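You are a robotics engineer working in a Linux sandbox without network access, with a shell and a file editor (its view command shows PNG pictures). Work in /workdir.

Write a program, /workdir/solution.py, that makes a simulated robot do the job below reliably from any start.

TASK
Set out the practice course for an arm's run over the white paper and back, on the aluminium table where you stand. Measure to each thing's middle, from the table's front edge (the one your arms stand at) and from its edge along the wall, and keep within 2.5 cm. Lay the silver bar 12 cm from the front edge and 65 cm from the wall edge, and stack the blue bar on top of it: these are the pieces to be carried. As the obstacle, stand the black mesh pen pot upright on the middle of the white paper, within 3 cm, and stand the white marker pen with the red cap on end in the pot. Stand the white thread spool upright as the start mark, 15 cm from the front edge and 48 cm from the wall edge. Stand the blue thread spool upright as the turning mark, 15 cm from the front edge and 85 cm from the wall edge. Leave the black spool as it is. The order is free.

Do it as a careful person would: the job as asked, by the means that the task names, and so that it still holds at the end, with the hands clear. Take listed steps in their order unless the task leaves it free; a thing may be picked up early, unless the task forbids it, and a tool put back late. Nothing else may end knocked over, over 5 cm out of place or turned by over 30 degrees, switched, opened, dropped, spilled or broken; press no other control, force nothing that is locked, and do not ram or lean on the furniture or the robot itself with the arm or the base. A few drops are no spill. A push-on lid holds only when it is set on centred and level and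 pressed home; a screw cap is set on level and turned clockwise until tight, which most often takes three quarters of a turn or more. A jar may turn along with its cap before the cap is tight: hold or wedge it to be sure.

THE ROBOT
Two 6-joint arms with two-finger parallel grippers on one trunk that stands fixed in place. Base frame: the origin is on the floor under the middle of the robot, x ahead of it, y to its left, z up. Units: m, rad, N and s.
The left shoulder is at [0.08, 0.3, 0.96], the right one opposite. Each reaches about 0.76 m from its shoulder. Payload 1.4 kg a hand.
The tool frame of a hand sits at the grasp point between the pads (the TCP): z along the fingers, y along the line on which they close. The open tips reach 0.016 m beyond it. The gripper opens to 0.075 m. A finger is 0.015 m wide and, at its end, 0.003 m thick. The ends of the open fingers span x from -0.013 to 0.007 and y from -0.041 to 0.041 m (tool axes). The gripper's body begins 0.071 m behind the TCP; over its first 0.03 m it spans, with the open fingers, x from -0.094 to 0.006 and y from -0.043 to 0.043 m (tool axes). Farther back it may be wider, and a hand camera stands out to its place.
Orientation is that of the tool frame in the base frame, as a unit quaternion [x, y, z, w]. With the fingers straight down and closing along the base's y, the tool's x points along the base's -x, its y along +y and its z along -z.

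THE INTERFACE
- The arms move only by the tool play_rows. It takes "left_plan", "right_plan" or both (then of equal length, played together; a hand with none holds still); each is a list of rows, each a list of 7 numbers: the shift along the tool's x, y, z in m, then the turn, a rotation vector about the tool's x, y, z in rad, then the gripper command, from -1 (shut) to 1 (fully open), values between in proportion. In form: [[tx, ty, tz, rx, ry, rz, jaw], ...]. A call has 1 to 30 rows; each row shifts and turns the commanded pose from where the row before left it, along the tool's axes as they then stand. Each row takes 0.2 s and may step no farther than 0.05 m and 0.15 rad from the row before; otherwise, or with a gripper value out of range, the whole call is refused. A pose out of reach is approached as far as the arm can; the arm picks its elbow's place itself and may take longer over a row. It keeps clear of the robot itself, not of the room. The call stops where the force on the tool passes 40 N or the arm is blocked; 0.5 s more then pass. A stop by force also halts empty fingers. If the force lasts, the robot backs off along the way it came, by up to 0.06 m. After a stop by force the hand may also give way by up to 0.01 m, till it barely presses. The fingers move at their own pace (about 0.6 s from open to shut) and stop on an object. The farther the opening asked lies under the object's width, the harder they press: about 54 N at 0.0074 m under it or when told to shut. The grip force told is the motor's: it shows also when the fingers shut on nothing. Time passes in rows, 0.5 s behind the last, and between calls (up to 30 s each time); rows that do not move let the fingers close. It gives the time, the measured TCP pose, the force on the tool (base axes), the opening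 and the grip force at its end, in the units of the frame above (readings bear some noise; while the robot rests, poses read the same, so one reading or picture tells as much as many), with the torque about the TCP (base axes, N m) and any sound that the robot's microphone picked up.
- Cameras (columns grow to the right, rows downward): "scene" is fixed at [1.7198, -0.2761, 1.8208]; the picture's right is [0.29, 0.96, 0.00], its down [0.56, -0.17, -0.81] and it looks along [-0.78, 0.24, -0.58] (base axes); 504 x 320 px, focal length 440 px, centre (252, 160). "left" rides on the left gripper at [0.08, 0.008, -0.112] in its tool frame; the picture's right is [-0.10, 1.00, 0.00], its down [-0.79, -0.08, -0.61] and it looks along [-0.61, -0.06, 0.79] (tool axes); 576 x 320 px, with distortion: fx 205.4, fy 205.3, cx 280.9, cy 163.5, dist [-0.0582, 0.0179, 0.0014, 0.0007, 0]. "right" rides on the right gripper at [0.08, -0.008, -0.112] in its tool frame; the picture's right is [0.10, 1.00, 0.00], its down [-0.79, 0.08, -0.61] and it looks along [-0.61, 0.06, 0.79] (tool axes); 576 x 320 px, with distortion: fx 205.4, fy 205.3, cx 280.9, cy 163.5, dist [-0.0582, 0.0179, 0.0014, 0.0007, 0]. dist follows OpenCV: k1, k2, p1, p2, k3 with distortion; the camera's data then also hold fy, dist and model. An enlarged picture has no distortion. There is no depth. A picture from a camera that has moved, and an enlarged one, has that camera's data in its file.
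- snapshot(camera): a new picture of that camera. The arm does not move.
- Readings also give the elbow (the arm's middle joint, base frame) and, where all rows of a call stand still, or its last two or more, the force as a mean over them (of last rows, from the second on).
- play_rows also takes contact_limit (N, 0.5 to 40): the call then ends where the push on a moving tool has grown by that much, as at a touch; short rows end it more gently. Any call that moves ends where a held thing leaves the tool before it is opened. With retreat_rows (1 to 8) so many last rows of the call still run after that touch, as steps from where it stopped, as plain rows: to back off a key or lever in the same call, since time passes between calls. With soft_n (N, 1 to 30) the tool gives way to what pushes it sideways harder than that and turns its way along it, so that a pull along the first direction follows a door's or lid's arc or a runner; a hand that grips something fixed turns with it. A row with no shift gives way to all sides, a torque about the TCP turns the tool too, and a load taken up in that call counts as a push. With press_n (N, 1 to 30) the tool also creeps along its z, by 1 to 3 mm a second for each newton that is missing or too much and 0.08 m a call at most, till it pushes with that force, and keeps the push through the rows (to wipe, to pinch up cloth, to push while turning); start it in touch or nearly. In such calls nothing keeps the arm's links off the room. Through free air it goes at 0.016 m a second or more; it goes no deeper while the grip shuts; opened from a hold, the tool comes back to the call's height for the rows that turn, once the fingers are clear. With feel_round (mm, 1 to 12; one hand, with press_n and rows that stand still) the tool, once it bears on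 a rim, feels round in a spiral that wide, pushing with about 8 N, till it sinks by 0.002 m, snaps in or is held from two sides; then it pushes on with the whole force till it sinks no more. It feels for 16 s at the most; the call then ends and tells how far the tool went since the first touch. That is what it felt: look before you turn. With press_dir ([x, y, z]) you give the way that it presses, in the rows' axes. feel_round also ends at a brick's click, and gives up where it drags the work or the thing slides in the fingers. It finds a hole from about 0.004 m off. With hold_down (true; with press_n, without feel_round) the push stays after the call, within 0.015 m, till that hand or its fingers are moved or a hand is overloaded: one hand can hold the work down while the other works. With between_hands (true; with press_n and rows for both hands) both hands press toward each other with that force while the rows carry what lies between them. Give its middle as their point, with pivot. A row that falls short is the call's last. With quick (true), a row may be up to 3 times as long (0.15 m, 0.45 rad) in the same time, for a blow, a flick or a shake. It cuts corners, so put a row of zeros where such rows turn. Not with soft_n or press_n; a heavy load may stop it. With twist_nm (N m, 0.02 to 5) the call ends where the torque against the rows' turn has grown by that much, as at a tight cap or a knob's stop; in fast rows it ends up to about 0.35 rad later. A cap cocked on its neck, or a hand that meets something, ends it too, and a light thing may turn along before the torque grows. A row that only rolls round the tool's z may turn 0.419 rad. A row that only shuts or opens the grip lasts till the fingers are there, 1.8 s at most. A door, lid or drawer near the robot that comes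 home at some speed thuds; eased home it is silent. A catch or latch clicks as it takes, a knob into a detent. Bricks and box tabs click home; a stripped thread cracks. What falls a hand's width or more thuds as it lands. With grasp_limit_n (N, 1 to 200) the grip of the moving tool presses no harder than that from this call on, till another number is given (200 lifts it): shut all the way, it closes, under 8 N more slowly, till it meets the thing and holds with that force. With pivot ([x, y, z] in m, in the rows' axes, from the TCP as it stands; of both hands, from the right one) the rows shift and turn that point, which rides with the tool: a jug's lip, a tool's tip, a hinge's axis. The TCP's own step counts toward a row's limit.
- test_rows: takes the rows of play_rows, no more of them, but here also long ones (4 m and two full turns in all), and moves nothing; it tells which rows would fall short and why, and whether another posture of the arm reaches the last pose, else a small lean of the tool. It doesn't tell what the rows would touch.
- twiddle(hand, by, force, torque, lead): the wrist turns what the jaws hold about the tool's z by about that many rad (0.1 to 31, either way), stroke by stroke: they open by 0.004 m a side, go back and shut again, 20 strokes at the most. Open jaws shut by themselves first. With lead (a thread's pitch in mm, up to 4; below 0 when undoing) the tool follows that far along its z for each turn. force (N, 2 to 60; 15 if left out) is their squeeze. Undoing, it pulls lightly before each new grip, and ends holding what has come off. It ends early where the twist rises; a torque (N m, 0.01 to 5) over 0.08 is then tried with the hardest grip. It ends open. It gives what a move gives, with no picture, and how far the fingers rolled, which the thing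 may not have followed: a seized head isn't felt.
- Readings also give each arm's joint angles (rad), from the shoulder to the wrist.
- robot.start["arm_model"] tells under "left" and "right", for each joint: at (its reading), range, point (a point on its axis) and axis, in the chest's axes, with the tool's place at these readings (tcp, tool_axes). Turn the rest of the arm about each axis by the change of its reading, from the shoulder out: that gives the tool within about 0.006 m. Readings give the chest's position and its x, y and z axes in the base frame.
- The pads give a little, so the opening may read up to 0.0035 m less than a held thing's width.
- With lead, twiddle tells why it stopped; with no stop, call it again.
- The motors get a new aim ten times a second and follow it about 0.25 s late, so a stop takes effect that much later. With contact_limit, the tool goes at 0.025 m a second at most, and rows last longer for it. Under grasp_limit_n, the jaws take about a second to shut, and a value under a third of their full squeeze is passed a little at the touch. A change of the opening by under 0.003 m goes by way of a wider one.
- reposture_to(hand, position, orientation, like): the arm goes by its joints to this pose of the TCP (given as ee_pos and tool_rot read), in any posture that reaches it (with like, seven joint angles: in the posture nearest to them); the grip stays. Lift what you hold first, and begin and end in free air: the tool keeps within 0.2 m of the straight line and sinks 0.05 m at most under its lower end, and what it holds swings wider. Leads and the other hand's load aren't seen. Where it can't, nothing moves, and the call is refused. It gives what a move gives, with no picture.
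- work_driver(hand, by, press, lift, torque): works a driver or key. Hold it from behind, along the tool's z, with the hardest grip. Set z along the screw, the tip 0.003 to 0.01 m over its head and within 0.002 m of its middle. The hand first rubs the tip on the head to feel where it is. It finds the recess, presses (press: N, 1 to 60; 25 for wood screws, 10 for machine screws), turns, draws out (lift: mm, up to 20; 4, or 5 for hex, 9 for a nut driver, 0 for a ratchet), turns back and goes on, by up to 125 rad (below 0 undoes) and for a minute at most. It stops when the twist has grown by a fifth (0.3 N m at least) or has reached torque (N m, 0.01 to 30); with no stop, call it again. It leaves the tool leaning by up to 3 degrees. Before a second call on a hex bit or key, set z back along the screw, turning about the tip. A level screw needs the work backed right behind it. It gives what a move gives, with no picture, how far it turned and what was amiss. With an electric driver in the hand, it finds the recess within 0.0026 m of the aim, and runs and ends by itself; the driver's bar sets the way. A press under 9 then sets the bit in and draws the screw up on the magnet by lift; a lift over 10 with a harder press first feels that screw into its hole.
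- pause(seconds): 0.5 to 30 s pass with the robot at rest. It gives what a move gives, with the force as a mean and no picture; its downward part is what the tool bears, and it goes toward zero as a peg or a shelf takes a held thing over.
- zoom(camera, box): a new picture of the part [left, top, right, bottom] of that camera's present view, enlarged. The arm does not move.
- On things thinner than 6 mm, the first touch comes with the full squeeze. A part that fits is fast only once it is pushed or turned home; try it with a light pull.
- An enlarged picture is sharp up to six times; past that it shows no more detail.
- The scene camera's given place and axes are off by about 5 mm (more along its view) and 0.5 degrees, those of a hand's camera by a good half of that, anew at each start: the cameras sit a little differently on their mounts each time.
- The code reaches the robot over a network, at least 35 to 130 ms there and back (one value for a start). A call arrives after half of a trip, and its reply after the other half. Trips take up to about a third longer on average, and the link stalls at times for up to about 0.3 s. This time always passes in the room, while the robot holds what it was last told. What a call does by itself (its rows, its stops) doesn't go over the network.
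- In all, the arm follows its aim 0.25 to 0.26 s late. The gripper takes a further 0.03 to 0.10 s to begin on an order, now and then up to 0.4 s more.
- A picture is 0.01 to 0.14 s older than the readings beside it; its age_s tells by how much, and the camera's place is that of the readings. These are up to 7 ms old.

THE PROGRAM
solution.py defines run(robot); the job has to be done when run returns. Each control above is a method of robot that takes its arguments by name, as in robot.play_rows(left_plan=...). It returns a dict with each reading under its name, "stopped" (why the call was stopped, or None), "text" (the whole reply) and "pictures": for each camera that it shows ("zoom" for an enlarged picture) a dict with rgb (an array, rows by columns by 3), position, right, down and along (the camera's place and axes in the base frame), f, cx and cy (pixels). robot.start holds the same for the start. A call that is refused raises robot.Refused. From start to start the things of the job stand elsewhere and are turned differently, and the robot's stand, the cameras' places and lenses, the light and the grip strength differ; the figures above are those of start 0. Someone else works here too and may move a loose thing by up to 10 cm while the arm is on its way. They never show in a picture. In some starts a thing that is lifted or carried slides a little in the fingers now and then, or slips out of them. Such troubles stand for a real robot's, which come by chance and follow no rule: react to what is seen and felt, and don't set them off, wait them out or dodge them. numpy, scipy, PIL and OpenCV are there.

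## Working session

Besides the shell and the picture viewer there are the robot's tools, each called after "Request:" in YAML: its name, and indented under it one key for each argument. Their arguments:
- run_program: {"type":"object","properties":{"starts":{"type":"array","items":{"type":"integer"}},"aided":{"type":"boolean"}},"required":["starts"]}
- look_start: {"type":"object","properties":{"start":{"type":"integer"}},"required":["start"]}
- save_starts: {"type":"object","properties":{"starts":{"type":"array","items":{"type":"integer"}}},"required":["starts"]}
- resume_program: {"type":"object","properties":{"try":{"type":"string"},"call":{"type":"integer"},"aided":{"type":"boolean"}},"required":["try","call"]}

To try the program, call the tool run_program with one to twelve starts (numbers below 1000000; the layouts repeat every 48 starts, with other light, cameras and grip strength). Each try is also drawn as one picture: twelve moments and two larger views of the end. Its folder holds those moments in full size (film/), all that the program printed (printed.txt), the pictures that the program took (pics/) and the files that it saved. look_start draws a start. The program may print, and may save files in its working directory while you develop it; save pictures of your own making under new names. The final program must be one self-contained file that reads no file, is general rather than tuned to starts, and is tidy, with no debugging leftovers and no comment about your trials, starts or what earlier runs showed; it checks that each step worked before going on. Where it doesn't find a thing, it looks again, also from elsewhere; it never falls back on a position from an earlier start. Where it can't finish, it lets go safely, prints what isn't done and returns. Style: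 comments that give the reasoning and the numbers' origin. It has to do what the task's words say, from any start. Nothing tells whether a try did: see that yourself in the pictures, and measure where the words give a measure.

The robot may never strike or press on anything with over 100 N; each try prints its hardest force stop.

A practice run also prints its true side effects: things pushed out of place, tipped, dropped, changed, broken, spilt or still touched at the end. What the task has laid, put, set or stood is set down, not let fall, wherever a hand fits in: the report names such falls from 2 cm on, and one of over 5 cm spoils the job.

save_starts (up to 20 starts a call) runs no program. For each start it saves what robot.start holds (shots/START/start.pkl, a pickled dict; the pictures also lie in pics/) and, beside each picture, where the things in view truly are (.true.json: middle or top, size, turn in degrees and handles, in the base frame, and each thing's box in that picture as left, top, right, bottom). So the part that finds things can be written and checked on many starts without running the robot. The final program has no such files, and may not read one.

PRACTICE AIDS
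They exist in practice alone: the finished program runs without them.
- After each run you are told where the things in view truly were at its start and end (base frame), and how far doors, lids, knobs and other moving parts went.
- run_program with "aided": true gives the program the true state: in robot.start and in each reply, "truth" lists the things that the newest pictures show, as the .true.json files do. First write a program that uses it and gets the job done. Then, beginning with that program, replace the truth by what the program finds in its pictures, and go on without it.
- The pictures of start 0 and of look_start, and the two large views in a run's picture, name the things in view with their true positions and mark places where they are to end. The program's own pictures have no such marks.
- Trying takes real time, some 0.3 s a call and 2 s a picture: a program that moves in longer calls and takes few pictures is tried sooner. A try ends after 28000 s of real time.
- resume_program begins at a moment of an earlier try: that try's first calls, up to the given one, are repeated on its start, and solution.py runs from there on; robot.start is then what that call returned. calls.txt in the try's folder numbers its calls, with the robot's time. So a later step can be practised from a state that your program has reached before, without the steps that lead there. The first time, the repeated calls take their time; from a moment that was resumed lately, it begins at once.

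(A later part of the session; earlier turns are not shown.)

```bash
cd /workdir; cat src/p3_calib.py; cat src/p4_plan.py
```

```text
# ---------------------------------------------------------------------------- calibration

MID_REACH = np.array([0.0, 0.6, 1.5, 1.0, np.pi / 2, 0.0])

# The errors to be expected, after the robot's description.  The scene camera: 0.5 degrees and
# 5 mm, more along its view.  An arm: its joints (2 to 6 degrees in all, most of it in the
# wrist), its shift, and its camera on the mount, which is half as far off as the scene camera.
SCENE_SPREAD = np.r_[[0.5 * DEG] * 3, 0.006, 0.006, 0.012]
ARM_SPREAD = np.r_[np.array([0.5, 0.6, 1.3, 2.0, 1.5, 2.5]) * DEG, [0.03] * 3, [0.3 * DEG] * 3, [0.003] * 3]


def slide_edges(view, thing, hidden, reach):
    """Like find_edges for a camera that is far off: slide the outline over the picture whole."""
    if not view.in_front(thing.corners()):
        return None
    traces = [(cue, *view.traced(corners, count // 2)) for cue, corners, count in thing.parts()]
    shifts = grid(*[np.arange(-reach, reach + 1, 2.0)] * 2)
    scores = np.mean([view.match(cue, pixels + shifts[:, None], normals, hidden, 1.5)
                      for cue, _, pixels, normals in traces], 0)
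    points, pixels, normals = (np.vstack([trace[i] for trace in traces]) for i in (1, 2, 3))
    pixels = pixels + shifts[scores.argmax()]
    return Edges((points - thing.centre) @ thing.axes, pixels, normals, scores.max(),
                 view.clear(pixels, hidden).mean())


def adjust(scene, hands, arms, things, sightings, tolerance):
    """Fit the scene camera, the arms' errors and the things' places to all sightings at once.

    A sighting is (view, name, edges).  Edges that stay more than about tolerance pixels off
    lose their say, so that a wrong match or a thing that has been moved does no harm.
    """
    names = list(things)
    seen = {view: [(names.index(name), edges) for other, name, edges in sightings if other is view]
            for view in [scene] + hands}
    spread = np.r_[SCENE_SPREAD, ARM_SPREAD, ARM_SPREAD, [0.05, 0.05, 0.2] * len(names)]

    def unpack(scaled):
        values = scaled * spread
        place, axes = scene.given
        cameras = {scene: (place + axes @ values[3:6], axes @ rotation(values[:3]))}
        errors = {arm: np.split(row, [6, 9]) for arm, row in zip(arms, values[6:36].reshape(2, -1))}
        cameras.update({view: view.camera(*errors[view.arm]) for view in hands})
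        return cameras, errors, [things[name].shifted(*step)
                                 for name, step in zip(names, values[36:].reshape(-1, 3))]

    def residuals(scaled):
        cameras, errors, moved = unpack(scaled)
        frames = [(thing.axes.T, thing.centre) for thing in moved]
        misfits = []
        for view, found in seen.items():
            if found:
                points = np.vstack([edges.points @ frames[i][0] + frames[i][1] for i, edges in found])
                off = view.pixels(points, *cameras[view]) - np.vstack([e.pixels for _, e in found])
                misfits.append((off * np.vstack([e.normals for _, e in found])).sum(1))
        misfit = np.concatenate(misfits) / tolerance
        # However the joints are off, the fingertips are within 3 mm of their reading at mid reach.
        tips = [arm.forward(MID_REACH + errors[arm][0])[0] + errors[arm][1] - arm.forward(MID_REACH)[0]
                for arm in arms]
        # Neighbouring edges share their errors, so each counts for less than one.
        return np.r_[0.3 * np.sign(misfit) * np.sqrt(np.log1p(misfit ** 2)),
                     np.ravel(tips) / 0.003, scaled]

    place, axes = scene.given
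    start = np.r_[Rotation.from_matrix(axes.T @ scene.axes).as_rotvec(), (scene.place - place) @ axes,
                  np.ravel([np.r_[arm.offsets, arm.shift, arm.mount] for arm in arms]),
                  np.zeros(3 * len(names))]
    cameras, errors, moved = unpack(least_squares(residuals, start / spread, max_nfev=12).x)
    for view, (place, axes) in cameras.items():
        view.place, view.axes = place, axes
    for arm in arms:
        arm.offsets, arm.shift, arm.mount = errors[arm]
    return dict(zip(names, moved))


def calibrate(scene, hands, arms, things):
    """Bring all pictures to agree, from coarse to fine.  Gives the things and the sightings."""
    # At first a thing may show 50 pixels off: 5 degrees of the hand and 35 mm of the map.
    for reach, tolerance in ((50, 12), (20, 5), (6, 2), (3, 1.2)):
        sightings = []
        for view in [scene] + hands:
            for name, thing in things.items():
                hidden = view.hidden_by([other for other in things.values() if other is not thing], thing)
                if reach < 10 or view is scene:
                    edges = find_edges(view, thing, hidden, min(reach, 4))
                    good = edges.support > 0.5 and edges.visible > 0.25
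                else:
                    edges = slide_edges(view, thing, view.blind, reach)
                    good = edges and edges.support > 0.7 and edges.visible > 0.6
                if good:
                    sightings.append((view, name, edges))
        things = adjust(scene, hands, arms, things, sightings, tolerance)
    return things, sightings


def edge_profile(view, hidden, table, across, offsets, span):
    """How strong a step the picture shows along lines parallel to an edge of the table.

    across is 0 for the front edge and 1 for the wall edge; the lines lie offsets inside it and
    run over span.  Steps are averaged over 20 mm with their sign, to calm the grain, and are
    capped, so that a short bright thing counts for less than a long faint edge.
    """
    along = np.arange(*span, 0.02)[:, None] + np.arange(0, 0.02, 0.004)
    sides = []
    for shift in (-0.003, 0.003):
        pair = [offsets[:, None, None] + shift, along]
        sides.append(view.pixels(table.point(pair[across], pair[1 - across])))
    clear = (view.clear(sides[0], hidden) & view.clear(sides[1], hidden)).all(-1)
    step = (sample(view.cue("any"), sides[0]) - sample(view.cue("any"), sides[1])).mean(2)
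    strength = np.linalg.norm(step, axis=-1).clip(0, 0.12)
    return (strength * clear).sum(1) / np.maximum(clear.sum(1), 5)


def first_crest(offsets, profile):
    """The innermost edge in a profile that runs outward: the table top itself is plain."""
    risen = np.flatnonzero(profile > max(0.025, 0.45 * profile.max()))
    if len(risen) == 0 or risen[0] == 0:
        return None
    crest = np.s_[risen[0]:risen[0] + 10]
    return np.average(offsets[crest], weights=(profile[crest] / profile[crest].max()) ** 4)


def find_table(corner_view, scene, things):
    """The table's front and wall edges, or None if the corner is not to be seen.

    The left hand's camera looks at the corner from the same side every time and finds both
    edges safely.  The scene camera, which shares its errors with the map, then sharpens them.
    """
    table = Table(np.array([0.34, 0.72, TABLE_Z]), 0.0)    # the middle of the range searched
    for view, reach, spans in ((corner_view, 0.15, [(0.1, 0.4), (0.04, 0.24)]),
                               (scene, 0.022, [(0.05, 1.1), (0.02, 0.24)])):
        offsets = np.arange(reach, -reach, -0.001)
        for across, span in enumerate(spans):
            hidden = view.hidden_by(things.values())
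            if view is scene:
                for box in feeder_corners(table):
                    view.cover(hidden, box, 0)
            turns = np.arange(-2, 2.1, 0.1) * DEG if view is scene and across == 0 else [0.0]
            turned = [replace(table, yaw=table.yaw + angle) for angle in turns]
            profiles = [edge_profile(view, hidden, each, across, offsets, span) for each in turned]
            best = np.argmax([np.sum(profile ** 4) for profile in profiles])
            offset = first_crest(offsets, profiles[best])
            if offset is not None:
                table = replace(turned[best], corner=turned[best].point(*np.eye(2)[across] * offset))
            elif view is corner_view:
                return None
    return table


# ---------------------------------------------------------------------------- planning

# Far things come first: when the hand reaches out, its camera hangs low behind it.
ORDER = ["silver bar", "blue bar", "white spool", "pot", "blue spool", "marker"]
BASES = {"blue bar": "silver bar", "marker": "pot"}     # what goes on or into what

MARGIN = 0.01       # least room round hand and load: the calibration is good to about 4 mm
LIFT = 0.028        # loads travel this low, so that one that slips out has not far to fall
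BACK = 0.075        # the hand comes and goes from this far off, its fingertips clear of the thing
HIGH = 1.03         # here the fingertips are 3 cm above the tallest thing, the marker in the pot
POT_FLOOR = 0.003
SWING = np.array([1, 1, 1, 0.15, 0.15])     # a turn of 1 rad moves the hand's far parts by 0.15 m


def opening_for(thing):
    """Wide enough to forgive an error; on the pot's rim narrow, as the wall curves away."""
    return {"pot": 0.034, "marker": 0.05}.get(thing.name, OPENING)


def hand_spheres(opening):
    """The hand as spheres (x, y, z, radius) in tool axes; the fingers' edges are points."""
    edges = [np.linspace(finger[2 * first + face], finger[2 * last + face], count)
             for finger in fingers(opening) for face in (0, 1)
             for first, last, count in ((0, 3, 10), (1, 2, 7), (2, 4, 4), (0, 5, 6))]
    return np.vstack([
        np.pad(np.vstack(edges), ((0, 0), (0, 1))),
        grid((-0.074, -0.044, -0.012), (-0.03, 0, 0.03), [-0.08], [0.02]),     # palm
        grid([-0.044], [0], (-0.12, -0.16, -0.2), [0.04]),                     # motor and wrist
        grid((0.0, 0.02, 0.04, 0.06), [0], [-0.12], [0.01]),                   # camera's stalk
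        grid([0.088], (-0.008, 0.008), [-0.121], [0.014])])                    # camera


def spheres_at(poses, spheres):
    """Centres of tool-borne spheres at poses; their last-but-one axis runs over the spheres."""
    return poses[..., None, :3] + spheres[:, :3] @ np.swapaxes(tool_axes(poses), -1, -2)


def surface(thing):
    """Points all over a thing, for finding what it would touch."""
    shape = thing.shape
    radius = shape.radius * (1.3 if "bar" in thing.name else 1)     # out to a bar's edges
    rings = [(radius, z) for z in np.linspace(-0.5, 0.5, 8) * shape.length]
    return lathe(*rings, count=12) @ thing.axes.T + thing.centre


def room(table, things, points, radii=0.0):
    """The least distance of each set of spheres from the things, the wall, desk and feeder."""
    measures = table.measure(points)
    gaps = np.minimum(measures[..., 1], TABLE_WIDTH + 0.02 - measures[..., 1])
    for near, far, least, most, height in FEEDER:
        beyond = np.maximum([near, least, 0] - measures, measures - [far, most, height])
        gaps = np.minimum(gaps, np.linalg.norm(beyond.clip(0), axis=-1))
    for thing in things:
        gaps = np.minimum(gaps, thing.distance(points))
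    return (gaps - radii).min(-1)


def raised(poses, height):
    return poses + np.multiply.outer(height, [0, 0, 1, 0, 0])


def backed(poses, distance=BACK):
    """Drawn back halfway between straight up and along the fingers, which costs no reach."""
    lean = poses[..., 4:] / 2
    way = np.cos(lean) * UP - np.sin(lean) * heading(poses[..., 3])
    return poses + distance * np.concatenate([way, np.zeros_like(way[..., :2])], -1)


def between(first, last):
    """Poses along the straight way, about 12 mm apart."""
    return np.linspace(first, last, int(np.linalg.norm((last - first) * SWING) / 0.012) + 2)


def route(arm, table, things, first, last, spheres, loaded):
    """The cheapest clear way from one pose to another, as poses after the first, or None.

    Ways lead over stations strewn round the two poses.  The cheapest chain of them is checked
    stretch by stretch, and blocked stretches are struck out, till a whole chain is clear.
    A loaded hand stays over the table, and rather goes round a thing than over it.  An empty
    one keeps high, where it is clear of the things even if they are not where the map has them.
    """
    def gaps(poses):
        points = spheres_at(poses, spheres)
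        floor = (points[..., 2] - spheres[:, 3]).min(-1) - TABLE_Z
        clear = np.minimum(room(table, things, points, spheres[:, 3]), floor + 0.005)
        if loaded:
            clear = np.minimum(clear, table.measure(poses[:, :3])[:, 0] - 0.04)
        return clear

    ends = np.array([first, last])
    gaps_at_ends, slack_at_ends = gaps(ends), arm.slack(ends)

    def from_ends(poses):
        return np.linalg.norm((poses[..., None, :] - ends) * SWING, axis=-1)

    def spare(poses):
        """A moving hand trails its aim, so it gets more room than it has at rest at the ends."""
        away = from_ends(poses)
        gap = np.min(gaps_at_ends - 0.003 + 0.15 * away, 1).clip(None, 2.2 * MARGIN)
        slack = np.min(slack_at_ends - 0.02 + away, 1).clip(None, 0.02)
        return np.minimum(gaps(poses) - gap, 0.15 * (arm.slack(poses) - slack))

    dice = np.random.default_rng(0)
    shares = dice.uniform(-0.2, 1.2, (600, 1)).clip(0, 1)
    aside = dice.normal(size=(600, 5)) * [0.05, 0.05, 0, 0.2, 0] * dice.choice([0.2, 1, 2], (600, 1))
    strewn = first + shares * (last - first) + aside
    strewn = raised(strewn, dice.choice([0, 0.025, 0.05, 0.075, 0.1, 0.13], 600))
    strewn[:, 4] = first[4] + (last[4] - first[4]) * dice.uniform(-0.3, 1.3, 600).clip(0, 1)
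    stations = np.vstack([ends, strewn[spare(strewn) >= 0][:200]])
    heights = stations[:, 2:3]
    tolls = 15 * (heights - ends[:, 2].min()) if loaded else 25 * (HIGH - heights).clip(0)
    stretches = (stations - stations[:, None]) * SWING
    lengths = np.linalg.norm(stretches, axis=-1) + 1e-9
    costs = 0.03 + lengths * (1 + tolls + tolls.T)
    checked = set()
    for _ in range(300):
        before = dijkstra(costs, indices=0, return_predecessors=True)[1]
        if before[1] < 0:
            break
        chain = [1]
        while chain[0] != 0:
            chain.insert(0, before[chain[0]])
        for stretch in (pair for pair in zip(chain, chain[1:]) if pair not in checked):
            poses = between(*stations[list(stretch)])
            left = spare(poses)
            if left.min() < 0:
                # Stretches that pass close by the tightest spot are struck out along with it.
                worst = poses[left.argmin()]
                to_worst = ((worst - stations) * SWING)[:, None]
                share = ((to_worst * stretches).sum(-1) / lengths ** 2).clip(0, 1)
                passing = np.linalg.norm(to_worst - share[..., None] * stretches, axis=-1)
                costs[passing < min(0.008 - left.min() / 2, from_ends(worst).min() / 3)] = 0
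                costs[stretch] = 0      # to dijkstra, no link
                break
            checked.add(stretch)
        else:
            return stations[chain[1:]]
    return None


@dataclass
class Move:
    """One pick and place.  grasp and place are tool poses; way leads from above one to the other."""
< truncated lines 294-367 >
...dle = -np.c_[ahead, side, along]
            tcp = thing.centre + np.outer(along, UP)
            cost = 0.5 * tilt ** 2
        poses = np.c_[tcp + side[:, None] * heading(yaw + np.pi / 2), yaw, tilt]
        cost = cost + strain(arm, poses, LIFT) + 25 * abs(along - best)
        keep = np.isfinite(cost)
        self.poses, self.cost, self.ahead = poses[keep], cost[keep], ahead[keep]
        self.middle = (middle[:, None] @ turn(1, -tilt) @ FINGERS_DOWN)[keep, 0]
        self.crowding = np.full(keep.sum(), np.nan)     # worked out when first needed

    def places(self, arm, target):
        """Tool poses that bring the thing to target, with the grasp and the cost of each."""
        index, shape = np.arange(len(self.poses)), target.shape
        if target.lying:
            index, flip = grid(index, (0, 1) if "bar" in target.name else (0,)).T
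            yaw = wrap(target.yaw + np.pi * ((self.ahead[index] < 0) + flip))
            tilt, lean, middle = self.poses[index, 4], 0.0, target.centre
        else:
            # A lying thing is stood up by tilting the tool.  It may be set down leaning a little,
            # which adds reach: spool and pot right themselves, and the marker comes to lean anyway.
            leans = {"marker": (0, 10, 20), "pot": (0, -4, -8, -12)}.get(
                target.name, (0, -8, 8) if self.ahead.any() else (0,))
            index, aside, lean = grid(index, np.arange(-90, 91, 15) * DEG, np.array(leans) * DEG).T
            index = index.astype(int)
            yaw = arm.bearing(target.centre) + aside
            tilt = self.poses[index, 4] + self.ahead[index] * np.pi / 2 - lean
            out = 0.0 if target.name == "marker" else shape.length / 2 * np.sin(lean)
            rise = shape.radius * abs(np.sin(lean)) - shape.length / 2 * (1 - np.cos(lean))
            middle = target.centre + np.reshape(out, (-1, 1)) * heading(yaw) + np.outer(rise, UP)
        poses = np.c_[np.zeros((len(index), 3)), yaw, tilt]
        poses[:, :3] = middle - (tool_axes(poses) @ self.middle[index, :, None])[..., 0]
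        cost = self.cost[index] + 3 * abs(lean) + strain(arm, poses, lift_for(target))
        if in_pot(target):
            cost[self.ahead[index] < 0] = np.inf        # it is to stand cap up
        keep = np.flatnonzero(np.isfinite(cost))
        return index[keep], poses[keep], cost[keep]


def strain(arm, poses, lift):
    """The cost of poses for the arm: infinite if it cannot get there, above there and back."""
    slack = np.min([arm.slack(each) for each in (poses, raised(poses, lift), backed(poses))], 0)
    aside = poses[:, 3] - arm.bearing(poses)
    return np.where(slack > 0.03, 4 * (0.3 - slack).clip(0) + 0.3 * aside ** 2, np.inf)


def crowding(table, others, thing, poses):
    """The cost of poses for the open hand round a thing: infinite if it would touch anything."""
    hand = hand_spheres(opening_for(thing))
    points = spheres_at(np.array([backed(poses, share * BACK) for share in (0, 0.25, 0.6, 1)]), hand)
    gap = room(table, others, points, hand[:, 3])
    # The fingers are meant to come close to the thing and the table; the rest of the hand is not.
    own = np.minimum(thing.distance(points) + 0.006 * (hand[:, 3] == 0),
                     points[..., 2] - TABLE_Z + np.where(hand[:, 3] == 0, 0.0085, 0.003))
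    gap, own = gap.min(0), (own - hand[:, 3]).min((0, 2))
    return np.where(np.minimum(gap, own) >= MARGIN, 60 * (0.03 - gap).clip(0), np.inf)


class Planner:
    """Chooses the next move from a map of the table."""

    def __init__(self, arms, table, things):
        self.arms, self.table, self.things = arms, table, things
        self.made_way_for = None    # this thing goes first, before the other is put back
        self.failed = []            # moves that went wrong; their grasps are not the first choice again

    def others(self, *left_out):
        return [thing for name, thing in self.things.items() if name not in ("paper", *left_out)]

    def goal(self, name):
        """Where a thing is to end, once all else is in place."""
        if name in ("pot", "marker"):
            pot = resting("pot", self.things["paper"].centre, 0.0, STANDING)
            if name == "pot":
                return pot
            marker = resting(name, (self.things["pot"] if self.done("pot") else pot).centre, 0.0, STANDING)
            return replace(marker, centre=marker.centre + POT_FLOOR * UP)
        if name == "blue bar":
            below = self.things["silver bar"] if self.done("silver bar") else self.goal("silver bar")
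            return Thing(name, below.centre + 2 * below.shape.radius * UP, below.yaw, LYING)
        return resting(name, self.table.point(*MARKS[name]), self.table.yaw, SHAPES[name].rests[0])

    def goals(self, name):
        """The goal, then some that are as good and may be easier to reach."""
        goal = self.goal(name)
        if name == "silver bar":
            return [goal.shifted(0, 0, angle * DEG) for angle in (0, -20, 20, -45, 45)]
        if name in ("pot", "marker"):
            return [goal] + [goal.shifted(*-0.01 * heading(arm.bearing(goal.centre))[:2])
                             for arm in self.arms]
        return [goal]

    def done(self, name):
        """Whether a thing is in place.  The bounds leave 10 mm of the task's for the map's error."""
        if name not in self.things:
            return False
        thing, goal = self.things[name], self.goal(name)
        if name == "marker":
            return self.done("pot") and not thing.lying
        if name == "blue bar":      # on top, with its middle well inside the lower bar's face
            off = abs((thing.centre - goal.centre) @ goal.axes)
            return self.done("silver bar") and (off < [0.005, 0.008, 0.015]).all()
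        return thing.lean == goal.lean and thing.away(goal) < (0.02 if name == "pot" else 0.015)

    def ready(self, name):
        """Whether the thing is known and what it goes on or into is in place."""
        return name in self.things and (name not in BASES or self.done(BASES[name]))

    def moves(self, thing, targets, others, askew=False):
        """Moves whose two ends are clear, for one target after another, the cheapest first."""
        choices = {arm: Grasps(arm, thing, askew) for arm in self.arms}
        for move in self.failed:
            grasps = choices[move.arm]
            grasps.cost += np.linalg.norm((grasps.poses - move.grasp) * SWING, axis=1) < 0.012
        for target in targets:
            if all(np.isinf(grasps.crowding).all() for grasps in choices.values()):
                return
            found = []
            for arm, grasps in choices.items():
                index, poses, cost = grasps.places(arm, target)
                new = np.unique(index[np.isnan(grasps.crowding[index])])
                if len(new):
                    grasps.crowding[new] = crowding(self.table, others, thing, grasps.poses[new])
                cost = cost + grasps.crowding[index]
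                order = np.argsort(cost)[:np.isfinite(cost).sum()]
                for batch in np.split(order, [150, 600]):
                    total = cost[batch] + crowding(self.table, others, target, poses[batch])
                    if np.isfinite(total).any():
                        found += [(total[i], self.move(arm, thing, target, grasps, index[batch[i]],
                                                       poses[batch[i]]))
                                  for i in np.argsort(total)[:min(3, np.isfinite(total).sum())]]
                        break
            for _, move in sorted(found, key=lambda pair: pair[0]):
                lowered = spheres_at(between(move.above, move.place), move.load)
                if room(self.table, self.beside(move, others), lowered).min() > 0.6 * MARGIN:
                    yield move

    @staticmethod
    def move(arm, thing, target, grasps, index, place):
        grasp = grasps.poses[index]
        held = replace(thing, centre=grasp[:3] + tool_axes(grasp) @ grasps.middle[index], yaw=grasp[3])
        load = np.pad((surface(held) - grasp[:3]) @ tool_axes(grasp), ((0, 0), (0, 1)))
        return Move(arm, thing, target, grasp, place, load)

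    @staticmethod
    def beside(move, others):
        """The things that the load must not touch: not the bar under it, nor a marker in it."""
        def partner(other):
            if other.name == "marker":
                return not other.lying
            return move.thing.name == "blue bar" and other.name == "silver bar" and any(
                end.centre[2] > other.centre[2] + 0.02 for end in (move.thing, move.target))
        return [other for other in others if not partner(other)]

    def routed(self, moves, others):
        """The first of the moves for which there is also a way from one end to the other."""
        for move in islice(moves, 6):
            spheres = np.vstack([hand_spheres(2 * move.thing.shape.radius * (move.thing.name != "pot")),
                                 move.load])
            passed = [other for other in others if not in_pot(other)]
            move.way = route(move.arm, self.table, passed, raised(move.grasp, LIFT), move.above,
                             spheres, loaded=True)
            if move.way is not None:
                return move
        return None

    def finish(self, thing, others, wanted=None):
        """A move of the thing to its goal, unless it would stand in the way of the wanted move."""
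        if not self.ready(thing.name):
            return None
        goals = [goal for goal in self.goals(thing.name) if not wanted or wanted.gap(goal) > 2 * MARGIN]
        return self.routed(self.moves(thing, goals, others), others)

    def then(self, name):
        """What will stand on the table when the thing's turn comes, later things aside."""
        earlier = [self.things[other] if self.done(other) else self.goal(other)
                   for other in ORDER[:ORDER.index(name)]]
        return earlier + self.others(*ORDER)

    def can_wait(self, thing):
        """Whether the thing, left where it is, can be taken to its goal when its turn comes."""
        then = self.then(thing.name)
        return (room(self.table, then, surface(thing)) > 0.03
                and any(self.moves(thing, self.goals(thing.name), then)))

    def spots(self, thing, taken):
        """Other free places for a thing: first the roomy and handy ones that are little out of its way."""
        goal = self.goal(thing.name)
        yaws = np.arange(-180, 180, 22.5) * DEG if thing.lying else [0.0]
        front, wall, yaw = grid(np.arange(0.06, 0.34, 0.03), np.arange(0.15, 1.1, 0.03), yaws).T
        places = self.table.point(front, wall)
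        points = surface(resting(thing.name, (0, 0), 0.0, thing.lean)) @ turn(2, -yaw)
        points += places[:, None] * [1, 1, 0]
        gap = room(self.table, taken, points)
        free = ((gap > 0.04) & (self.table.measure(points)[..., 0].min(1) > 0.035)
                & (apart(places, self.things["paper"].centre) > 0.17)
                & ((apart(places, thing.centre) > 0.025) | thing.lying & (abs(wrap(yaw - thing.yaw)) > 0.4)))
        # A lying thing is handiest 0.4 m out and pointing away.  A standing one should be in
        # easy reach both of the arm that brings it and of the one that takes it on.
        if thing.lying:
            awkward = np.min([abs(arm.out_to(places) - 0.4) + 0.04 * abs(wrap(yaw - arm.bearing(places)))
                              for arm in self.arms], 0)
        else:
            nearest = [min(self.arms, key=lambda arm: arm.out_to(end.centre)) for end in (thing, goal)]
            awkward = np.max([arm.out_to(places) - 0.52 for arm in nearest], 0).clip(0)
        cost = (awkward + 0.25 * (apart(places, thing.centre) + apart(places, goal.centre))
                + 5 * (0.08 - gap).clip(0))
        return [resting(thing.name, places[i], yaw[i], thing.lean) for i in np.argsort(cost) if free[i]]

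    def park(self, thing, others, wanted=None):
        """A move to a place where the thing can wait, out of the way of the wanted move."""
        spots = (spot for spot in self.spots(thing, others + self.then(thing.name))[:1000]
                 if not wanted or wanted.gap(spot) > 3 * MARGIN)
        last = None
        for move in islice(self.moves(thing, spots, others, askew=True), 200):
            if move.target is not last:
                last, suits = move.target, self.can_wait(move.target)
            if suits and self.routed([move], others):
                return move
        return None

    def advance(self, name):
        """A move that gets the thing on: to its goal, to a better place, or another out of its way.

        What is in the way shows by planning without it.  Things in their place are moved last.
        """
        thing, others = self.things[name], self.others(name)
        for other in others:
            if on_top(other) and bears(thing, other):
                return self.park(other, self.others(other.name))
        loose = [other for other in others
                 if other.name in ORDER and other.name != BASES.get(name) and not in_pot(other)]
        astray = [other for other in loose if not self.done(other.name)]
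        placed = [other for other in loose if other not in astray]
        for choices in ([[]] + [[other] for other in astray] + [astray],
                        [[other] for other in placed] + [loose]):
            for plan in (self.finish, self.park):
                for ignored in choices:
                    wanted = plan(thing, [other for other in others if other not in ignored])
                    if wanted and not ignored:
                        return wanted
                    for other in ignored:
                        if wanted and wanted.gap(other) < 2 * MARGIN:
                            rest = self.others(other.name)
                            aside = self.finish(other, rest, wanted) or self.park(other, rest, wanted)
                            if aside:
                                return aside
        return None

    def next_move(self, names):
        """The next move for the first of the named things that can be got on, or None."""
        # The marker goes last and lies low, so it must not get walled in by the others.
        marker = self.things.get("marker") if "marker" in names and not self.made_way_for else None
        if marker and marker.lying and not self.done("pot") and not self.can_wait(marker):
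            if move := self.park(marker, self.others("marker")):
                return move
        for name in sorted(names, key=lambda name: name != self.made_way_for):
            if self.ready(name) and not self.done(name):
                move = self.advance(name)
                if move:
                    self.made_way_for = name if move.thing.name != name else None
                    return move
        return None
```

```bash
cd /workdir; cat src/p5_act.py
```

```text
# ---------------------------------------------------------------------------- acting

def lookout(x, y, yaw, tilt):
    """A pose for the left hand, high over the table; the right hand's is its mirror image."""
    return np.array([x, y, HIGH, yaw * DEG, tilt * DEG])


MIRROR = np.array([1, -1, 1, -1, 1])
HOME = lookout(0.168, 0.468, 57, 15)    # beside the robot, out of the scene camera's way
CORNER_LOOKOUTS = [lookout(0.30, 0.50, 45, 15), lookout(0.32, 0.44, 55, 20)]
# Near and far and from both sides, so that the error of every joint shows.
LOOKOUTS = [lookout(0.37, 0.26, -12, 15), lookout(0.43, 0.31, -58, 25), lookout(0.52, 0.17, -18, 40),
            lookout(0.39, 0.12, 28, 25), lookout(0.39, 0.06, -33, 24)]
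# For a thing that those do not show: along the front edge, towards the side, and far out.
MORE_LOOKOUTS = [lookout(0.28, 0.14, -20, 0), lookout(0.28, 0.36, 15, 0), lookout(0.46, 0.40, 25, 20),
                 lookout(0.56, 0.24, -45, 35)]

TRAVEL, CARRY, CREEP = 0.028, 0.016, 0.005      # mean step of a row
TRIES = 8       # moves for one thing's sake; with things in its way it needs up to four
TOUCH = 14      # N; the joints' friction alone changes the reading by up to about 10


class Hitch(Exception):
    """A step did not go as planned.  moved names the things whose places are in doubt."""

    def __init__(self, reason, moved=()):
        super().__init__(reason)
        self.moved = set(moved)


class Worker:
    """The robot at the table, with what it knows of both."""

    def __init__(self, robot):
        self.robot = robot
        self.readings = dict(robot.start)
        self.arms = [Arm(side, robot.start["arm_model"][side]) for side in ("left", "right")]
        self.openings = {arm: OPENING for arm in self.arms}     # as commanded; 0 while gripping
        self.tiles = tiles(View(robot.start["pictures"]["scene"]))
        self.scene_camera = None
        self.table = None
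        self.things = {}
        self.planner = None
        self.false_alarms = set()   # things that seemed to have moved, but had not

    def call(self, tool, **arguments):
        reply = getattr(self.robot, tool)(**arguments)
        self.readings.update(reply)
        return reply

    # ------------------------------------------------------------------------ moving

    def pose(self, arm):
        """Where the tool truly is, as (x, y, z, yaw, tilt)."""
        tcp, axes = arm.true(*arm.read(self.readings))
        yaw = np.arctan2(-axes[0, 1], axes[1, 1])
        return np.r_[tcp, yaw, np.arctan2(axes[:, 2] @ heading(yaw), -axes[2, 2])]

    def width(self, arm):
        return self.readings[arm.side + "_grip_width"]

    def play(self, arm, steps, **options):
        jaw = 2 * self.openings[arm] / OPENING - 1
        rows = [[*map(float, step), float(jaw)] for step in steps]
        return self.call("play_rows", **{arm.side + "_plan": rows}, **options)["stopped"]

    def set_fingers(self, arm, opening):
        self.openings[arm] = opening
        self.play(arm, np.zeros((2, 6)))

    def go(self, arm, goal, pace, **options):
        """Go straight to a pose, easing in and out.  Gives why the move was stopped, if it was.

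        The rows span the way from the measured pose, so the arm's sag is made up for.
        """
        start = self.pose(arm)
        count = int(max(np.linalg.norm((goal - start)[:3]),
                        np.linalg.norm((goal - start)[3:]) / 3.2) / pace) + 2
        if count > 30:
            return self.go(arm, (start + goal) / 2, pace, **options) or self.go(arm, goal, pace, **options)
        shares = np.linspace(0, 1, count + 1)[1:, None]
        poses = start + shares ** 2 * (3 - 2 * shares) * (goal - start)
        frames = [arm.read(self.readings), *zip(*arm.command(poses[:, :3], tool_axes(poses)))]
        return self.play(arm, [
            np.r_[(after - before) @ axes, Rotation.from_matrix(axes.T @ turned).as_rotvec()]
            for (before, axes), (after, turned) in zip(frames, frames[1:])], **options)

    def reach(self, arm, goal, pace, within=0.008, **options):
        """Go to a pose and make sure of it: friction lets the arm come to rest short of its aim."""
        for _ in range(4):
            stopped = self.go(arm, goal, pace, **options)
            if stopped:
                raise Hitch(f"the {arm.side} arm was stopped: {stopped}")
            off = np.linalg.norm((self.pose(arm) - goal) * [1, 1, 1, 0.07, 0.04])
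            if off < within:
                return
            pace = CREEP    # a quick short step would set the soft arm swinging
        if off > within + 0.008:
            raise Hitch(f"the {arm.side} arm stays {off:.3f} m off its aim")

    def travel(self, arm, goal):
        """Take the empty hand to a pose, clear of everything on the map."""
        way = [goal]
        if self.planner:
            way = route(arm, self.table, self.planner.others(), self.pose(arm), goal,
                        hand_spheres(self.openings[arm]), loaded=False)
        if way is None:
            raise Hitch(f"no clear way for the {arm.side} hand")
        for pose in way:
            self.reach(arm, pose, TRAVEL)

    def withdraw(self, arm):
        """Take the hand home.  If something bars the way, draw back a little and plan anew."""
        for tries_left in (2, 1, 0):
            try:
                self.travel(arm, HOME * MIRROR ** (arm.sign < 0))
                break
            except Hitch:
                if not tries_left:
                    raise
                self.go(arm, backed(self.pose(arm), BACK / 2), CARRY)
        if self.openings[arm] < OPENING:
            self.set_fingers(arm, OPENING)

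    # ------------------------------------------------------------------------ looking

    def scene_view(self):
        view = stitch([self.call("zoom", camera="scene", box=box)["pictures"]["zoom"]
                       for box in self.tiles])
        if self.scene_camera:
            view.place, view.axes = self.scene_camera
        for arm in self.arms:
            for piece in arm_pieces(arm, self.readings):
                view.cover(view.blind, piece, 2)
        return view

    def hand_view(self, arm):
        picture = self.call("snapshot", camera=arm.side)["pictures"][arm.side]
        return HandView(picture, arm, self.readings)

    def tour(self, arm, lookouts):
        """Hand pictures from high over the table."""
        views = []
        for pose in lookouts:
            self.reach(arm, pose * MIRROR ** (arm.sign < 0), TRAVEL, within=0.015)
            views.append(self.hand_view(arm))
        self.withdraw(arm)
        return views

    def on_table(self, places):
        """Which places could hold a loose thing within reach."""
        if self.table is None:
            return (places[:, 0] > 0.28) & (places[:, 0] < 0.84) & (abs(places[:, 1] - 0.07) < 0.6)
        front, wall, _ = self.table.measure(places).T
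        return ((front > 0.005) & (front < 0.56) & (wall > 0.01) & (wall < TABLE_WIDTH - 0.01)
                & (room(self.table, [], places[:, None]) > 0.02))

    def take_stock(self, views, expected, anywhere=False):
        """What the views show: first the things that are where expected, then, if so asked, the rest."""
        found = {}
        for area in (None, self.on_table)[:1 + anywhere]:
            for name in SHAPES:
                known = found if area else {**expected, **found}
                others = [thing for thing in known.values() if thing.name != name]
                thing = name not in found and locate(views, name, others, expected.get(name), area)
                if thing:
                    found[name] = thing
                # The blue bar all but hides the silver one, but could not lie that high without it.
                if thing and on_top(thing):
                    silver = expected.get("silver bar")
                    found["silver bar"] = (silver if silver and bears(silver, thing)
                                           else resting("silver bar", thing.centre, thing.yaw, LYING))
            potted = any(map(in_pot, expected.values()))
            for view in views if "pot" in found and (potted or area) else ():
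                if "marker" not in found and (marker := marker_in_pot(view, found["pot"])):
                    found["marker"] = marker
        return found

    def survey(self, in_doubt=False):
        """Renew the map.  The scene camera alone can confirm it, but has too many blind spots to
        tell where a thing has gone: for that the hand cameras look as well."""
        expected, hands = dict(self.things), []
        found = {} if in_doubt else self.take_stock([self.scene_view()], expected)
        for lookouts in (LOOKOUTS, MORE_LOOKOUTS):
            if not found.keys() >= {"paper", *ORDER}:
                hands += [view for arm in self.arms for view in self.tour(arm, lookouts)]
                found = self.take_stock([self.scene_view(), *hands], expected, anywhere=True)
        self.things.clear()
        # Paper and black spool are not handled, so if they are not seen, they are only hidden.
        self.things.update({name: expected[name] for name in ("paper", "black spool") if name in expected})
        self.things.update(found)

    def get_bearings(self):
        """Calibrate the arms and cameras, map the things and find the table's edges."""
        left, right = self.arms
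        # Both hands start close over the table: up by 0.145 m, and back by 0.04 m to stay in reach.
        rise = [[0.01, 0, -0.036, 0, 0, 0, 1]] * 4
        self.call("play_rows", left_plan=rise, right_plan=rise)
        self.withdraw(right)
        hands = self.tour(left, CORNER_LOOKOUTS[:1] + LOOKOUTS) + self.tour(right, LOOKOUTS)
        scene = self.scene_view()
        self.things, sightings = calibrate(scene, hands, self.arms, self.take_stock([scene], {}, True))
        for arm in self.arms:
            if sum(view is not scene and view.arm is arm for view, _, _ in sightings) < 8:
                raise Hitch(f"the {arm.side} hand's camera sees too little to calibrate the arm")
        self.scene_camera = scene.place, scene.axes
        self.table = (find_table(hands[0], scene, self.things)
                      or find_table(self.tour(left, CORNER_LOOKOUTS[1:])[0], scene, self.things))
        if self.table is None:
            raise Hitch("the table's corner is not to be seen")
        self.things = self.take_stock([scene, *hands], self.things, anywhere=True)
        if len(self.things) < len(SHAPES):
            self.survey(in_doubt=True)
        if "paper" not in self.things:
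            raise Hitch("the white paper is not to be seen")

    def strays(self, held=None):
        """Names of the things that the scene camera no longer shows where the map has them."""
        view, names = self.scene_view(), set()
        things = {**self.things, held.name: held} if held else self.things
        for name, thing in things.items():
            under = name == "silver bar" and any(map(on_top, self.things.values()))
            if thing is held or under or thing.lean not in thing.shape.rests:
                continue
            others = [other for other in things.values() if other is not thing]
            fit = refine([view], thing, others)
            if fit.visible > 0.6 and (fit.support < 0.5 or fit.thing.away(thing) > 0.012):
                names.add(name)
        return names

    def expect_none(self, strays):
        if strays - self.false_alarms:
            raise Hitch("no longer where it was: " + ", ".join(sorted(strays)), strays)

    # ------------------------------------------------------------------------ handling

    def aim(self, move):
        """From just before the thing, see that all is as mapped.  Gives the corrected grasp."""
        thing = move.thing
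        strays = self.strays()
        seen = locate([self.hand_view(move.arm)], thing.name, self.planner.others(thing.name), thing,
                      lambda places: apart(places, thing.centre) < 0.02)
        twist = wrap(seen.yaw - thing.yaw, thing.shape.period) * thing.lying if seen else 0.0
        if not seen or seen.lean != thing.lean or seen.away(thing) > 0.016 or abs(twist) > 10 * DEG:
            strays.add(thing.name)
            seen, twist = thing, 0.0
        self.expect_none(strays)
        # The camera looks along the table, so it judges sideways better than the map, but not ahead.
        sideways = heading(move.grasp[3] + np.pi / 2)
        shift = seen.centre - thing.centre + (turn(2, twist) - np.eye(3)) @ (move.grasp[:3] - thing.centre)
        return move.grasp + np.r_[(shift @ sideways) * sideways, twist, 0]

    def holds(self, move):
        """Whether the fingers stand as far apart as the thing is thick."""
        thick = 0.004 if move.thing.name == "pot" else 2 * move.thing.shape.radius
        return max(thick - 0.008, 0.0006) < self.width(move.arm) < thick + 0.012

    def take_hold(self, move, grasp):
        arm = move.arm
        self.reach(arm, backed(grasp, 0.4 * BACK), CARRY, within=0.004)
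        self.reach(arm, grasp, CREEP, within=0.0025)
        self.set_fingers(arm, 0.0)
        if not self.holds(move):
            raise Hitch(f"the fingers closed to {self.width(arm):.3f} m on the {move.thing.name}")

    def carry(self, move, pose, within):
        self.reach(move.arm, pose, CARRY, within)
        if not self.holds(move):
            raise Hitch(f"the {move.thing.name} slipped out")

    def lower(self, arm, place):
        """Lower the load till it stands.  Gives how far above its place it did so.

        The force reading is too coarse for so light a touch, but the arm is soft: the load stands
        when the arm no longer follows a step down.  At the outset friction holds it back too, by
        up to 40 mm of steps.  In the end the steps that it has not followed are taken back, or the
        hand would sink by as much when it opens.
        """
        start = height = self.pose(arm)[2]
        owed = 0.0
        for _ in range(24):
            before = height
            stopped = self.go(arm, np.r_[place[:2], before - 0.01, place[3:]], CREEP, contact_limit=TOUCH)
            height = self.pose(arm)[2]
            owed = 0.0 if stopped else owed + 0.01 - (before - height)    # a stop resets the arm's aim
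            under_way = start - height > 0.004 or owed > 0.045
            if (under_way and before - height < 0.0015) or height < place[2] - 0.012:
                break
        self.go(arm, raised(self.pose(arm), max(owed - 0.005, 0)), CREEP)
        return height - place[2]

    def deliver(self, move, grasp):
        """Carry the held thing to its place and stand it there, or else back where it was."""
        arm, name, passed = move.arm, move.thing.name, []
        try:
            for pose in [raised(grasp, LIFT), *move.way]:
                self.carry(move, pose, 0.007)
                passed.append(pose)
            self.carry(move, move.above, 0.003)
            over_place = replace(move.target, centre=move.target.centre + (move.above - move.place)[:3])
            self.expect_none(self.strays(over_place))
            # A thing that has slid in the fingers stands early, but not by as much as 45 mm.
            if not -0.012 < self.lower(arm, move.place) < 0.045:
                raise Hitch(f"the {name} did not come to stand where it should")
            self.things[name] = move.outcome
        except Hitch:
            if self.holds(move):
                self.put_back(move, passed[::-1], grasp)
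            raise

    def put_back(self, move, way, grasp):
        with suppress(Hitch):
            for pose in way:
                self.carry(move, pose, 0.007)
        if self.holds(move):
            self.lower(move.arm, np.r_[self.pose(move.arm)[:2], grasp[2], self.pose(move.arm)[3:]])

    def let_go(self, arm, opening):
        """Open, rise and only then draw back: friction delays the rising, and a finger might hook."""
        self.set_fingers(arm, opening)
        pose = self.pose(arm)
        with suppress(Hitch):
            self.reach(arm, raised(pose, LIFT), 2 * CREEP, within=0.005)
            self.reach(arm, backed(pose), CARRY)

    def carry_out(self, move):
        arm, opening = move.arm, opening_for(move.thing)
        self.openings[arm] = opening
        self.travel(arm, backed(move.grasp))
        grasp = self.aim(move)
        try:
            self.take_hold(move, grasp)
            self.deliver(move, grasp)
        finally:
            self.let_go(arm, opening)

    def work(self):
        self.get_bearings()
        self.planner = Planner(self.arms, self.table, self.things)
        tries = Counter()
        while move := self.planner.next_move([name for name in ORDER if tries[name] < TRIES]):
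            tries[self.planner.made_way_for or move.thing.name] += 1
            before, doubted = dict(self.things), set()
            try:
                self.carry_out(move)
                self.false_alarms.clear()
            except Hitch as hitch:
                print("Looking again:", hitch)
                doubted = hitch.moved
                self.planner.failed.append(move)
            self.withdraw(move.arm)
            self.survey(in_doubt=bool(doubted))
            self.false_alarms |= {name for name in doubted & set(self.things)
                                  if self.things[name].away(before[name]) < 0.008}


def run(robot):
    worker = Worker(robot)
    try:
        worker.work()
    except (Hitch, robot.Refused) as error:
        print("Stopped:", error)
    undone = [name for name in ORDER if not (worker.planner and worker.planner.done(name))]
    print("Not in place: " + ", ".join(undone) if undone else "The course is set out.")
```

```bash
cd /workdir; sed -n 140,225p src/p4_plan.py; cat dev/spy.py; cat dev/t19.py; cat dev/rl.py
```

```text
    return None


@dataclass
class Move:
    """One pick and place.  grasp and place are tool poses; way leads from above one to the other."""
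    arm: Arm
    thing: Thing
    target: Thing
    grasp: np.ndarray
    place: np.ndarray
    load: np.ndarray        # the held thing, as spheres in tool axes
    way: np.ndarray = None

    @property
    def above(self):
        return raised(self.place, lift_for(self.target))

    @property
    def outcome(self):
        """The target; of a bar's two ends, that one ahead which the move leaves ahead."""
        if not self.target.lying:
            return self.target
        carried = self.thing.yaw + self.place[3] - self.grasp[3]
        return replace(self.target, yaw=carried + wrap(self.target.yaw - carried, np.pi))

    def sweep(self):
        """The room that hand and load take up at the two ends, as centres and radii."""
        hand = hand_spheres(opening_for(self.thing))
        poses = np.array([backed(pose, share * BACK) for pose in (self.grasp, self.place)
                          for share in (0, 0.5, 1)])
        carried = np.array([self.grasp, raised(self.grasp, LIFT), self.above, self.place])
        points = [spheres_at(poses, hand).reshape(-1, 3), spheres_at(carried, self.load).reshape(-1, 3)]
        return np.vstack(points), np.r_[np.tile(hand[:, 3], len(poses)), np.zeros(len(points[1]))]

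    def gap(self, thing):
        points, radii = self.sweep()
        return (thing.distance(points) - radii).min()


def lift_for(target):
    """From how high a thing is lowered.  The marker has to clear the pot's rim even if it slides."""
    return LIFT + (SHAPES["pot"].length + 0.015) * in_pot(target)


class Grasps:
    """All the ways in which one arm can take hold of a thing, one to a row.

    Each has its tool pose, a cost, the thing's middle in tool axes, and ahead: 1 if a lying
    thing's top points the way the tool leans, -1 if the other way, 0 if the thing stands.
    """

    def __init__(self, arm, thing, askew):
        shape, pot = thing.shape, thing.name == "pot"
        # The pot is wider than the hand opens, so its wall is pinched at one side of the rim.
        sides = (-0.039, 0.039) if pot else (0.0,)
        if pot:
            alongs, best = (0.039, 0.043, 0.047), 0.039
        elif "spool" in thing.name:     # above the middle, so that it hangs true
            alongs, best = (0.002, 0.012, 0.022), 0.012
        else:
            alongs, best = np.linspace(-1, 1, 9) * (shape.length / 2 - 0.014), 0.0
        if thing.lying:
            # A bar that lies crosswise far out is gripped askew and swings round as the fingers shut.
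            skews = np.arange(-45, 46, 15) * DEG if askew and "bar" in thing.name else (0.0,)
            ahead, skew, tilt, along, side, tips = grid(
                (1, -1), skews, np.arange(-35, 66, 5) * DEG, alongs, sides,
                (0.004, 0.01) if "bar" in thing.name else (0.002,)).T
            yaw = wrap(thing.yaw + skew + np.pi * (ahead < 0))
            # The fingertips reach as low as they may: tips is their height over the table.
            lowest = (FINGER @ np.swapaxes(turn(1, -tilt) @ FINGERS_DOWN, 1, 2))[..., 2].min(1)
            rise = (tips - lowest - shape.radius).clip(0)
            middle = -np.c_[ahead * along, side, rise]
            tcp = thing.centre + np.outer(along, heading(thing.yaw)) + np.outer(rise, UP)
            cost = 2 * abs(skew) + 60 * tips
        else:
            aside, tilt, along, side = grid(np.arange(-90, 91, 10) * DEG,
                                            np.arange(0, 81, 5) * DEG, alongs, sides).T
            yaw, ahead = arm.bearing(thing.centre) + aside, np.zeros_like(tilt)
            middle = -np.c_[ahead, side, along]
            tcp = thing.centre + np.outer(along, UP)
            cost = 0.5 * tilt ** 2
        poses = np.c_[tcp + side[:, None] * heading(yaw + np.pi / 2), yaw, tilt]
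        cost = cost + strain(arm, poses, LIFT) + 25 * abs(along - best)
        keep = np.isfinite(cost)
        self.poses, self.cost, self.ahead = poses[keep], cost[keep], ahead[keep]


# ======== development only: logs every call
import pickle as _pk, time as _tm, traceback as _tb
np.set_printoptions(precision=3,suppress=True,linewidth=200)
_run=run; _W={}; _LOG=[]
def _wrap(cls,name,after=None,before=None):
    f=getattr(cls,name)
    def g(self,*a,**k):
        if before: before(self,*a,**k)
        t0=_tm.process_time(); o=f(self,*a,**k)
        if after: after(self,o,_tm.process_time()-t0,*a,**k)
        return o
    setattr(cls,name,g)
def _fmt(w,t): return f"{t.name[:7]}({w.table.measure(t.centre)[0]:.3f},{w.table.measure(t.centre)[1]:.3f}"+(f",{np.degrees(wrap(t.yaw)):.0f}" if t.lean else '')+(f",lean{np.degrees(t.lean):.0f}" if t.lean not in t.shape.rests[:1] else '')+(',top' if 'bar' in t.name and on_top(t) else '')+')'
_N=[0]
def _call(w,o,dt,tool,**k):
    _N[0]+=1; _W['w']=w
    _LOG.append((_N[0],tool,k,{a:b for a,b in o.items() if a!='pictures'},{c:{a:b for a,b in p.items() if a!='rgb'} for c,p in o.get('pictures',{}).items()}))
def _go(w,o,dt,arm,goal,pace,**k):
    e=w.pose(arm)-goal; R=turn(2,goal[3])
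    print(f"  #{_N[0]} {arm.side[0]} go {goal[:3]} y{np.degrees(goal[3]):.0f} t{np.degrees(goal[4]):.0f} err(ahead,side,up){(1000*e[:3]@R).round(1)} {np.degrees(e[3:]).round(1)} F{np.array(w.readings[arm.side+'_ft_force']).round(1)} w{1000*w.width(arm):.1f} g{w.readings[arm.side+'_grasp_force']:.0f}",(o or '')[:70],'CL' if k else '')
def _fing(w,o,dt,arm,op): print(f"  #{_N[0]} {arm.side[0]} fingers {op:.3f} -> w{1000*w.width(arm):.1f} grip {w.readings[arm.side+'_grasp_force']} z{w.pose(arm)[2]:.4f} F{np.array(w.readings[arm.side+'_ft_force']).round(1)}")
def _map(w,o,dt,*a,**k): print(f"#{_N[0]} MAP {dt:.0f}s",' '.join(_fmt(w,t) for t in w.things.values()),'MISSING' if len(w.things)<8 else '')
def _mv(p,m,dt,*a):
    w=_W['w']
    if m: print(f"#{_N[0]} MOVE {dt:.0f}s {m.arm.side} {_fmt(w,m.thing)} -> {_fmt(w,m.target)} tilt {np.degrees(m.grasp[4]):.0f}/{np.degrees(m.place[4]):.0f} way {len(m.way)} h{100*(m.way[:,2].max()-m.grasp[2]):.0f}")
def _aim(w,o,dt,m): print(f"  #{_N[0]} aim corr {(1000*(o-m.grasp)[:3]).round(1)} {np.degrees((o-m.grasp)[3]):.1f}")
_K=[0]
def _view(w,v,dt,*a):
    _K[0]+=1; n=f"v{_N[0]:03d}_{a[0].side if a else 'scene'}"
    cv2.imwrite(n+'.jpg',v.rgb[...,::-1].clip(0,255).astype(np.uint8),[1,96])
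    _LOG.append((_N[0],'view',n,dict(place=v.place,axes=v.axes,given=v.given,focal=v.focal,middle=v.middle,distortion=v.distortion,blind=np.packbits(v.blind),things={k:(t.name,t.centre,t.yaw,t.lean) for k,t in w.things.items()},table=w.table and (w.table.corner,w.table.yaw),arms={r.side:(r.offsets,r.shift,r.mount) for r in w.arms}),None))
_wrap(Worker,'call',_call); _wrap(Worker,'go',_go); _wrap(Worker,'set_fingers',_fing); _wrap(Worker,'survey',_map); _wrap(Worker,'get_bearings',_map)
_wrap(Planner,'next_move',_mv); _wrap(Worker,'aim',_aim); _wrap(Worker,'scene_view',_view); _wrap(Worker,'hand_view',_view)
_TN={'silver bar':'raw aluminium bar','blue bar':'finished anodised bar','pot':'pen pot','marker':'marker pen','white spool':'part-used thread spool','blue spool':'part-used thread spool'}
def _peek(w,m,tag):
    if 'truth' not in w.readings: return
    v=w.hand_view(m.arm); tr=w.readings.get('truth'); 
    tr=tr if isinstance(tr,list) else sum([x if isinstance(x,list) else [x] for x in tr.values()],[])
    c=[t for t in tr if isinstance(t,dict) and t.get('name')==_TN[m.thing.name]]
    p=w.pose(m.arm); A=turn(2,p[3])
    if not c: print(f"  #{_N[0]} PEEK {tag} none",str(tr)[:0]); return
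    t=min(c,key=lambda t:np.linalg.norm(np.array(t['centre'])-p[:3]))
    exp=tool_axes(p)@((m.thing.centre-m.grasp[:3])@tool_axes(m.grasp))
    print(f"  #{_N[0]} PEEK {tag} off(ahead,side,up) {(1000*(np.array(t['centre'])-p[:3]-exp)@A).round(1)}",{k:v for k,v in t.items() if k not in('name','centre','box','size')})
_wrap(Worker,'take_hold',lambda w,o,dt,m,g:_peek(w,m,'gripped'))
_wrap(Worker,'lower',lambda w,o,dt,a,p:print(f"  #{_N[0]} LOWERED {1000*o:.1f}"),before=lambda w,a,p:_peek(w,_W['m'],'above'))
_wrap(Worker,'let_go',before=lambda w,a,op:_peek(w,_W['m'],'lowered'))
_wrap(Worker,'carry_out',before=lambda w,m:_W.update(m=m))
def run(robot):
    import builtins,functools
    f=open('dbg.txt','w'); real=builtins.print
    def pr(*a,**k):
        real(*a,file=f,flush=True)
        if not str(a[0]).lstrip().startswith('#'): real(*a)
    globals()['print']=pr
    try: _run(robot)
    except Exception: pr(_tb.format_exc())
    finally: _pk.dump(_LOG,open('log.pkl','wb'))
"""planner at a logged state"""
exec(open('/workdir/dev/rl.py').read())
import time
MODEL=pickle.load(open('/workdir/shots/0/start.pkl','rb'))['arm_model']
def state(run,n):
    d=[x for x in views(run) if x[0]>n][0][2]
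    arms=[Arm(s,MODEL[s]) for s in('left','right')]
    for a in arms: a.offsets,a.shift,a.mount=d['arms'][a.side]
    return Planner(arms,Table(*d['table']),things(d))
if __name__=='__main__':
    P=state('012_start2',432); t=P.things['marker']; print([ (a.offsets/DEG,a.shift) for a in P.arms])
    for ign in ([],['white spool'],['blue bar','silver bar'],['white spool','blue bar','silver bar']):
        o=P.others('marker',*ign); ms=list(P.moves(t,P.goals('marker'),o)); print(ign,len(ms),[(np.degrees(m.grasp[3:]).round(),np.degrees(m.place[3:]).round()) for m in ms[:2]],P.routed(iter(ms),o) is not None)
    print(P.goals('marker')[0].centre,P.things['paper'].centre)
"""load logged views of a run"""
import pickle,glob,sys,numpy as np,cv2
for f in sorted(glob.glob('/workdir/src/p*.py')): exec(open(f).read())
np.set_printoptions(precision=3,suppress=True,linewidth=200)
TN={'raw aluminium bar':'silver bar','finished anodised bar':'blue bar','pen pot':'pot','marker pen':'marker','sheet of paper':'paper','thread spool':'black spool'}
def tname(t):
    if t['name']=='part-used thread spool': return 'white spool' if sorted(t['size'])[0]>0.05 else 'blue spool'
    return TN.get(t['name'])
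def views(run):
    L=pickle.load(open(f'/workdir/runs/{run}/log.pkl','rb')); out=[]; tr={}
    for x in L:
        if x[1] in('zoom','snapshot'):
            for t in x[3].get('truth',[]):
                if tname(t): tr[tname(t)]=t
                elif 'table top' in t['name']: tr['table']=t
        if x[1]=='view': out.append((x[0],x[2],x[3],dict(tr)))
    return out
def mkview(run,name,d):
    rgb=cv2.imread(f'/workdir/runs/{run}/{name}.jpg')[...,::-1]
    v=View(dict(rgb=rgb,right=d['axes'][:,0],down=d['axes'][:,1],along=d['axes'][:,2],position=d['place'],f=d['focal'][0],fy=d['focal'][1],cx=d['middle'][0],cy=d['middle'][1],dist=d['distortion']))
    v.given=d['given']; v.blind=np.unpackbits(d['blind'])[:rgb.shape[0]*rgb.shape[1]].reshape(rgb.shape[:2]).copy()
    return v
def things(d): return {k:Thing(*t) for k,t in d['things'].items()}
def draw(v,ths,table=None,scale=1,crop=None,blind=True):
    im=v.rgb[...,::-1].clip(0,255).astype(np.uint8).copy()
    if blind: im[v.blind>0]=(im[v.blind>0]*0.7+[40,0,40]).astype(np.uint8)
    im=cv2.resize(im,None,fx=scale,fy=scale,interpolation=cv2.INTER_CUBIC)
    dot=lambda p,c:[cv2.circle(im,tuple(np.round((q+.5)*scale-.5).astype(int).tolist()),0 if scale<2 else 1,c,-1) for q in p if abs(q).max()<5000]
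    for t in ths:
        for cue,c,n in t.parts():
            if v.in_front(c): dot(v.traced(c,n)[1],(0,255,0))
    if table:
        for pts in (table.point(0,np.arange(0,1.2,.02)),table.point(np.arange(0,.5,.02),0)):
            dot(v.pixels(pts[(pts-v.place)@v.axes[:,2]>.03]),(0,0,255))
    if crop is not None:
        c,r=crop; p=((v.pixels(c)+.5)*scale).astype(int); im=im[max(0,p[1]-r):p[1]+r,max(0,p[0]-r):p[0]+r]
    return im
```

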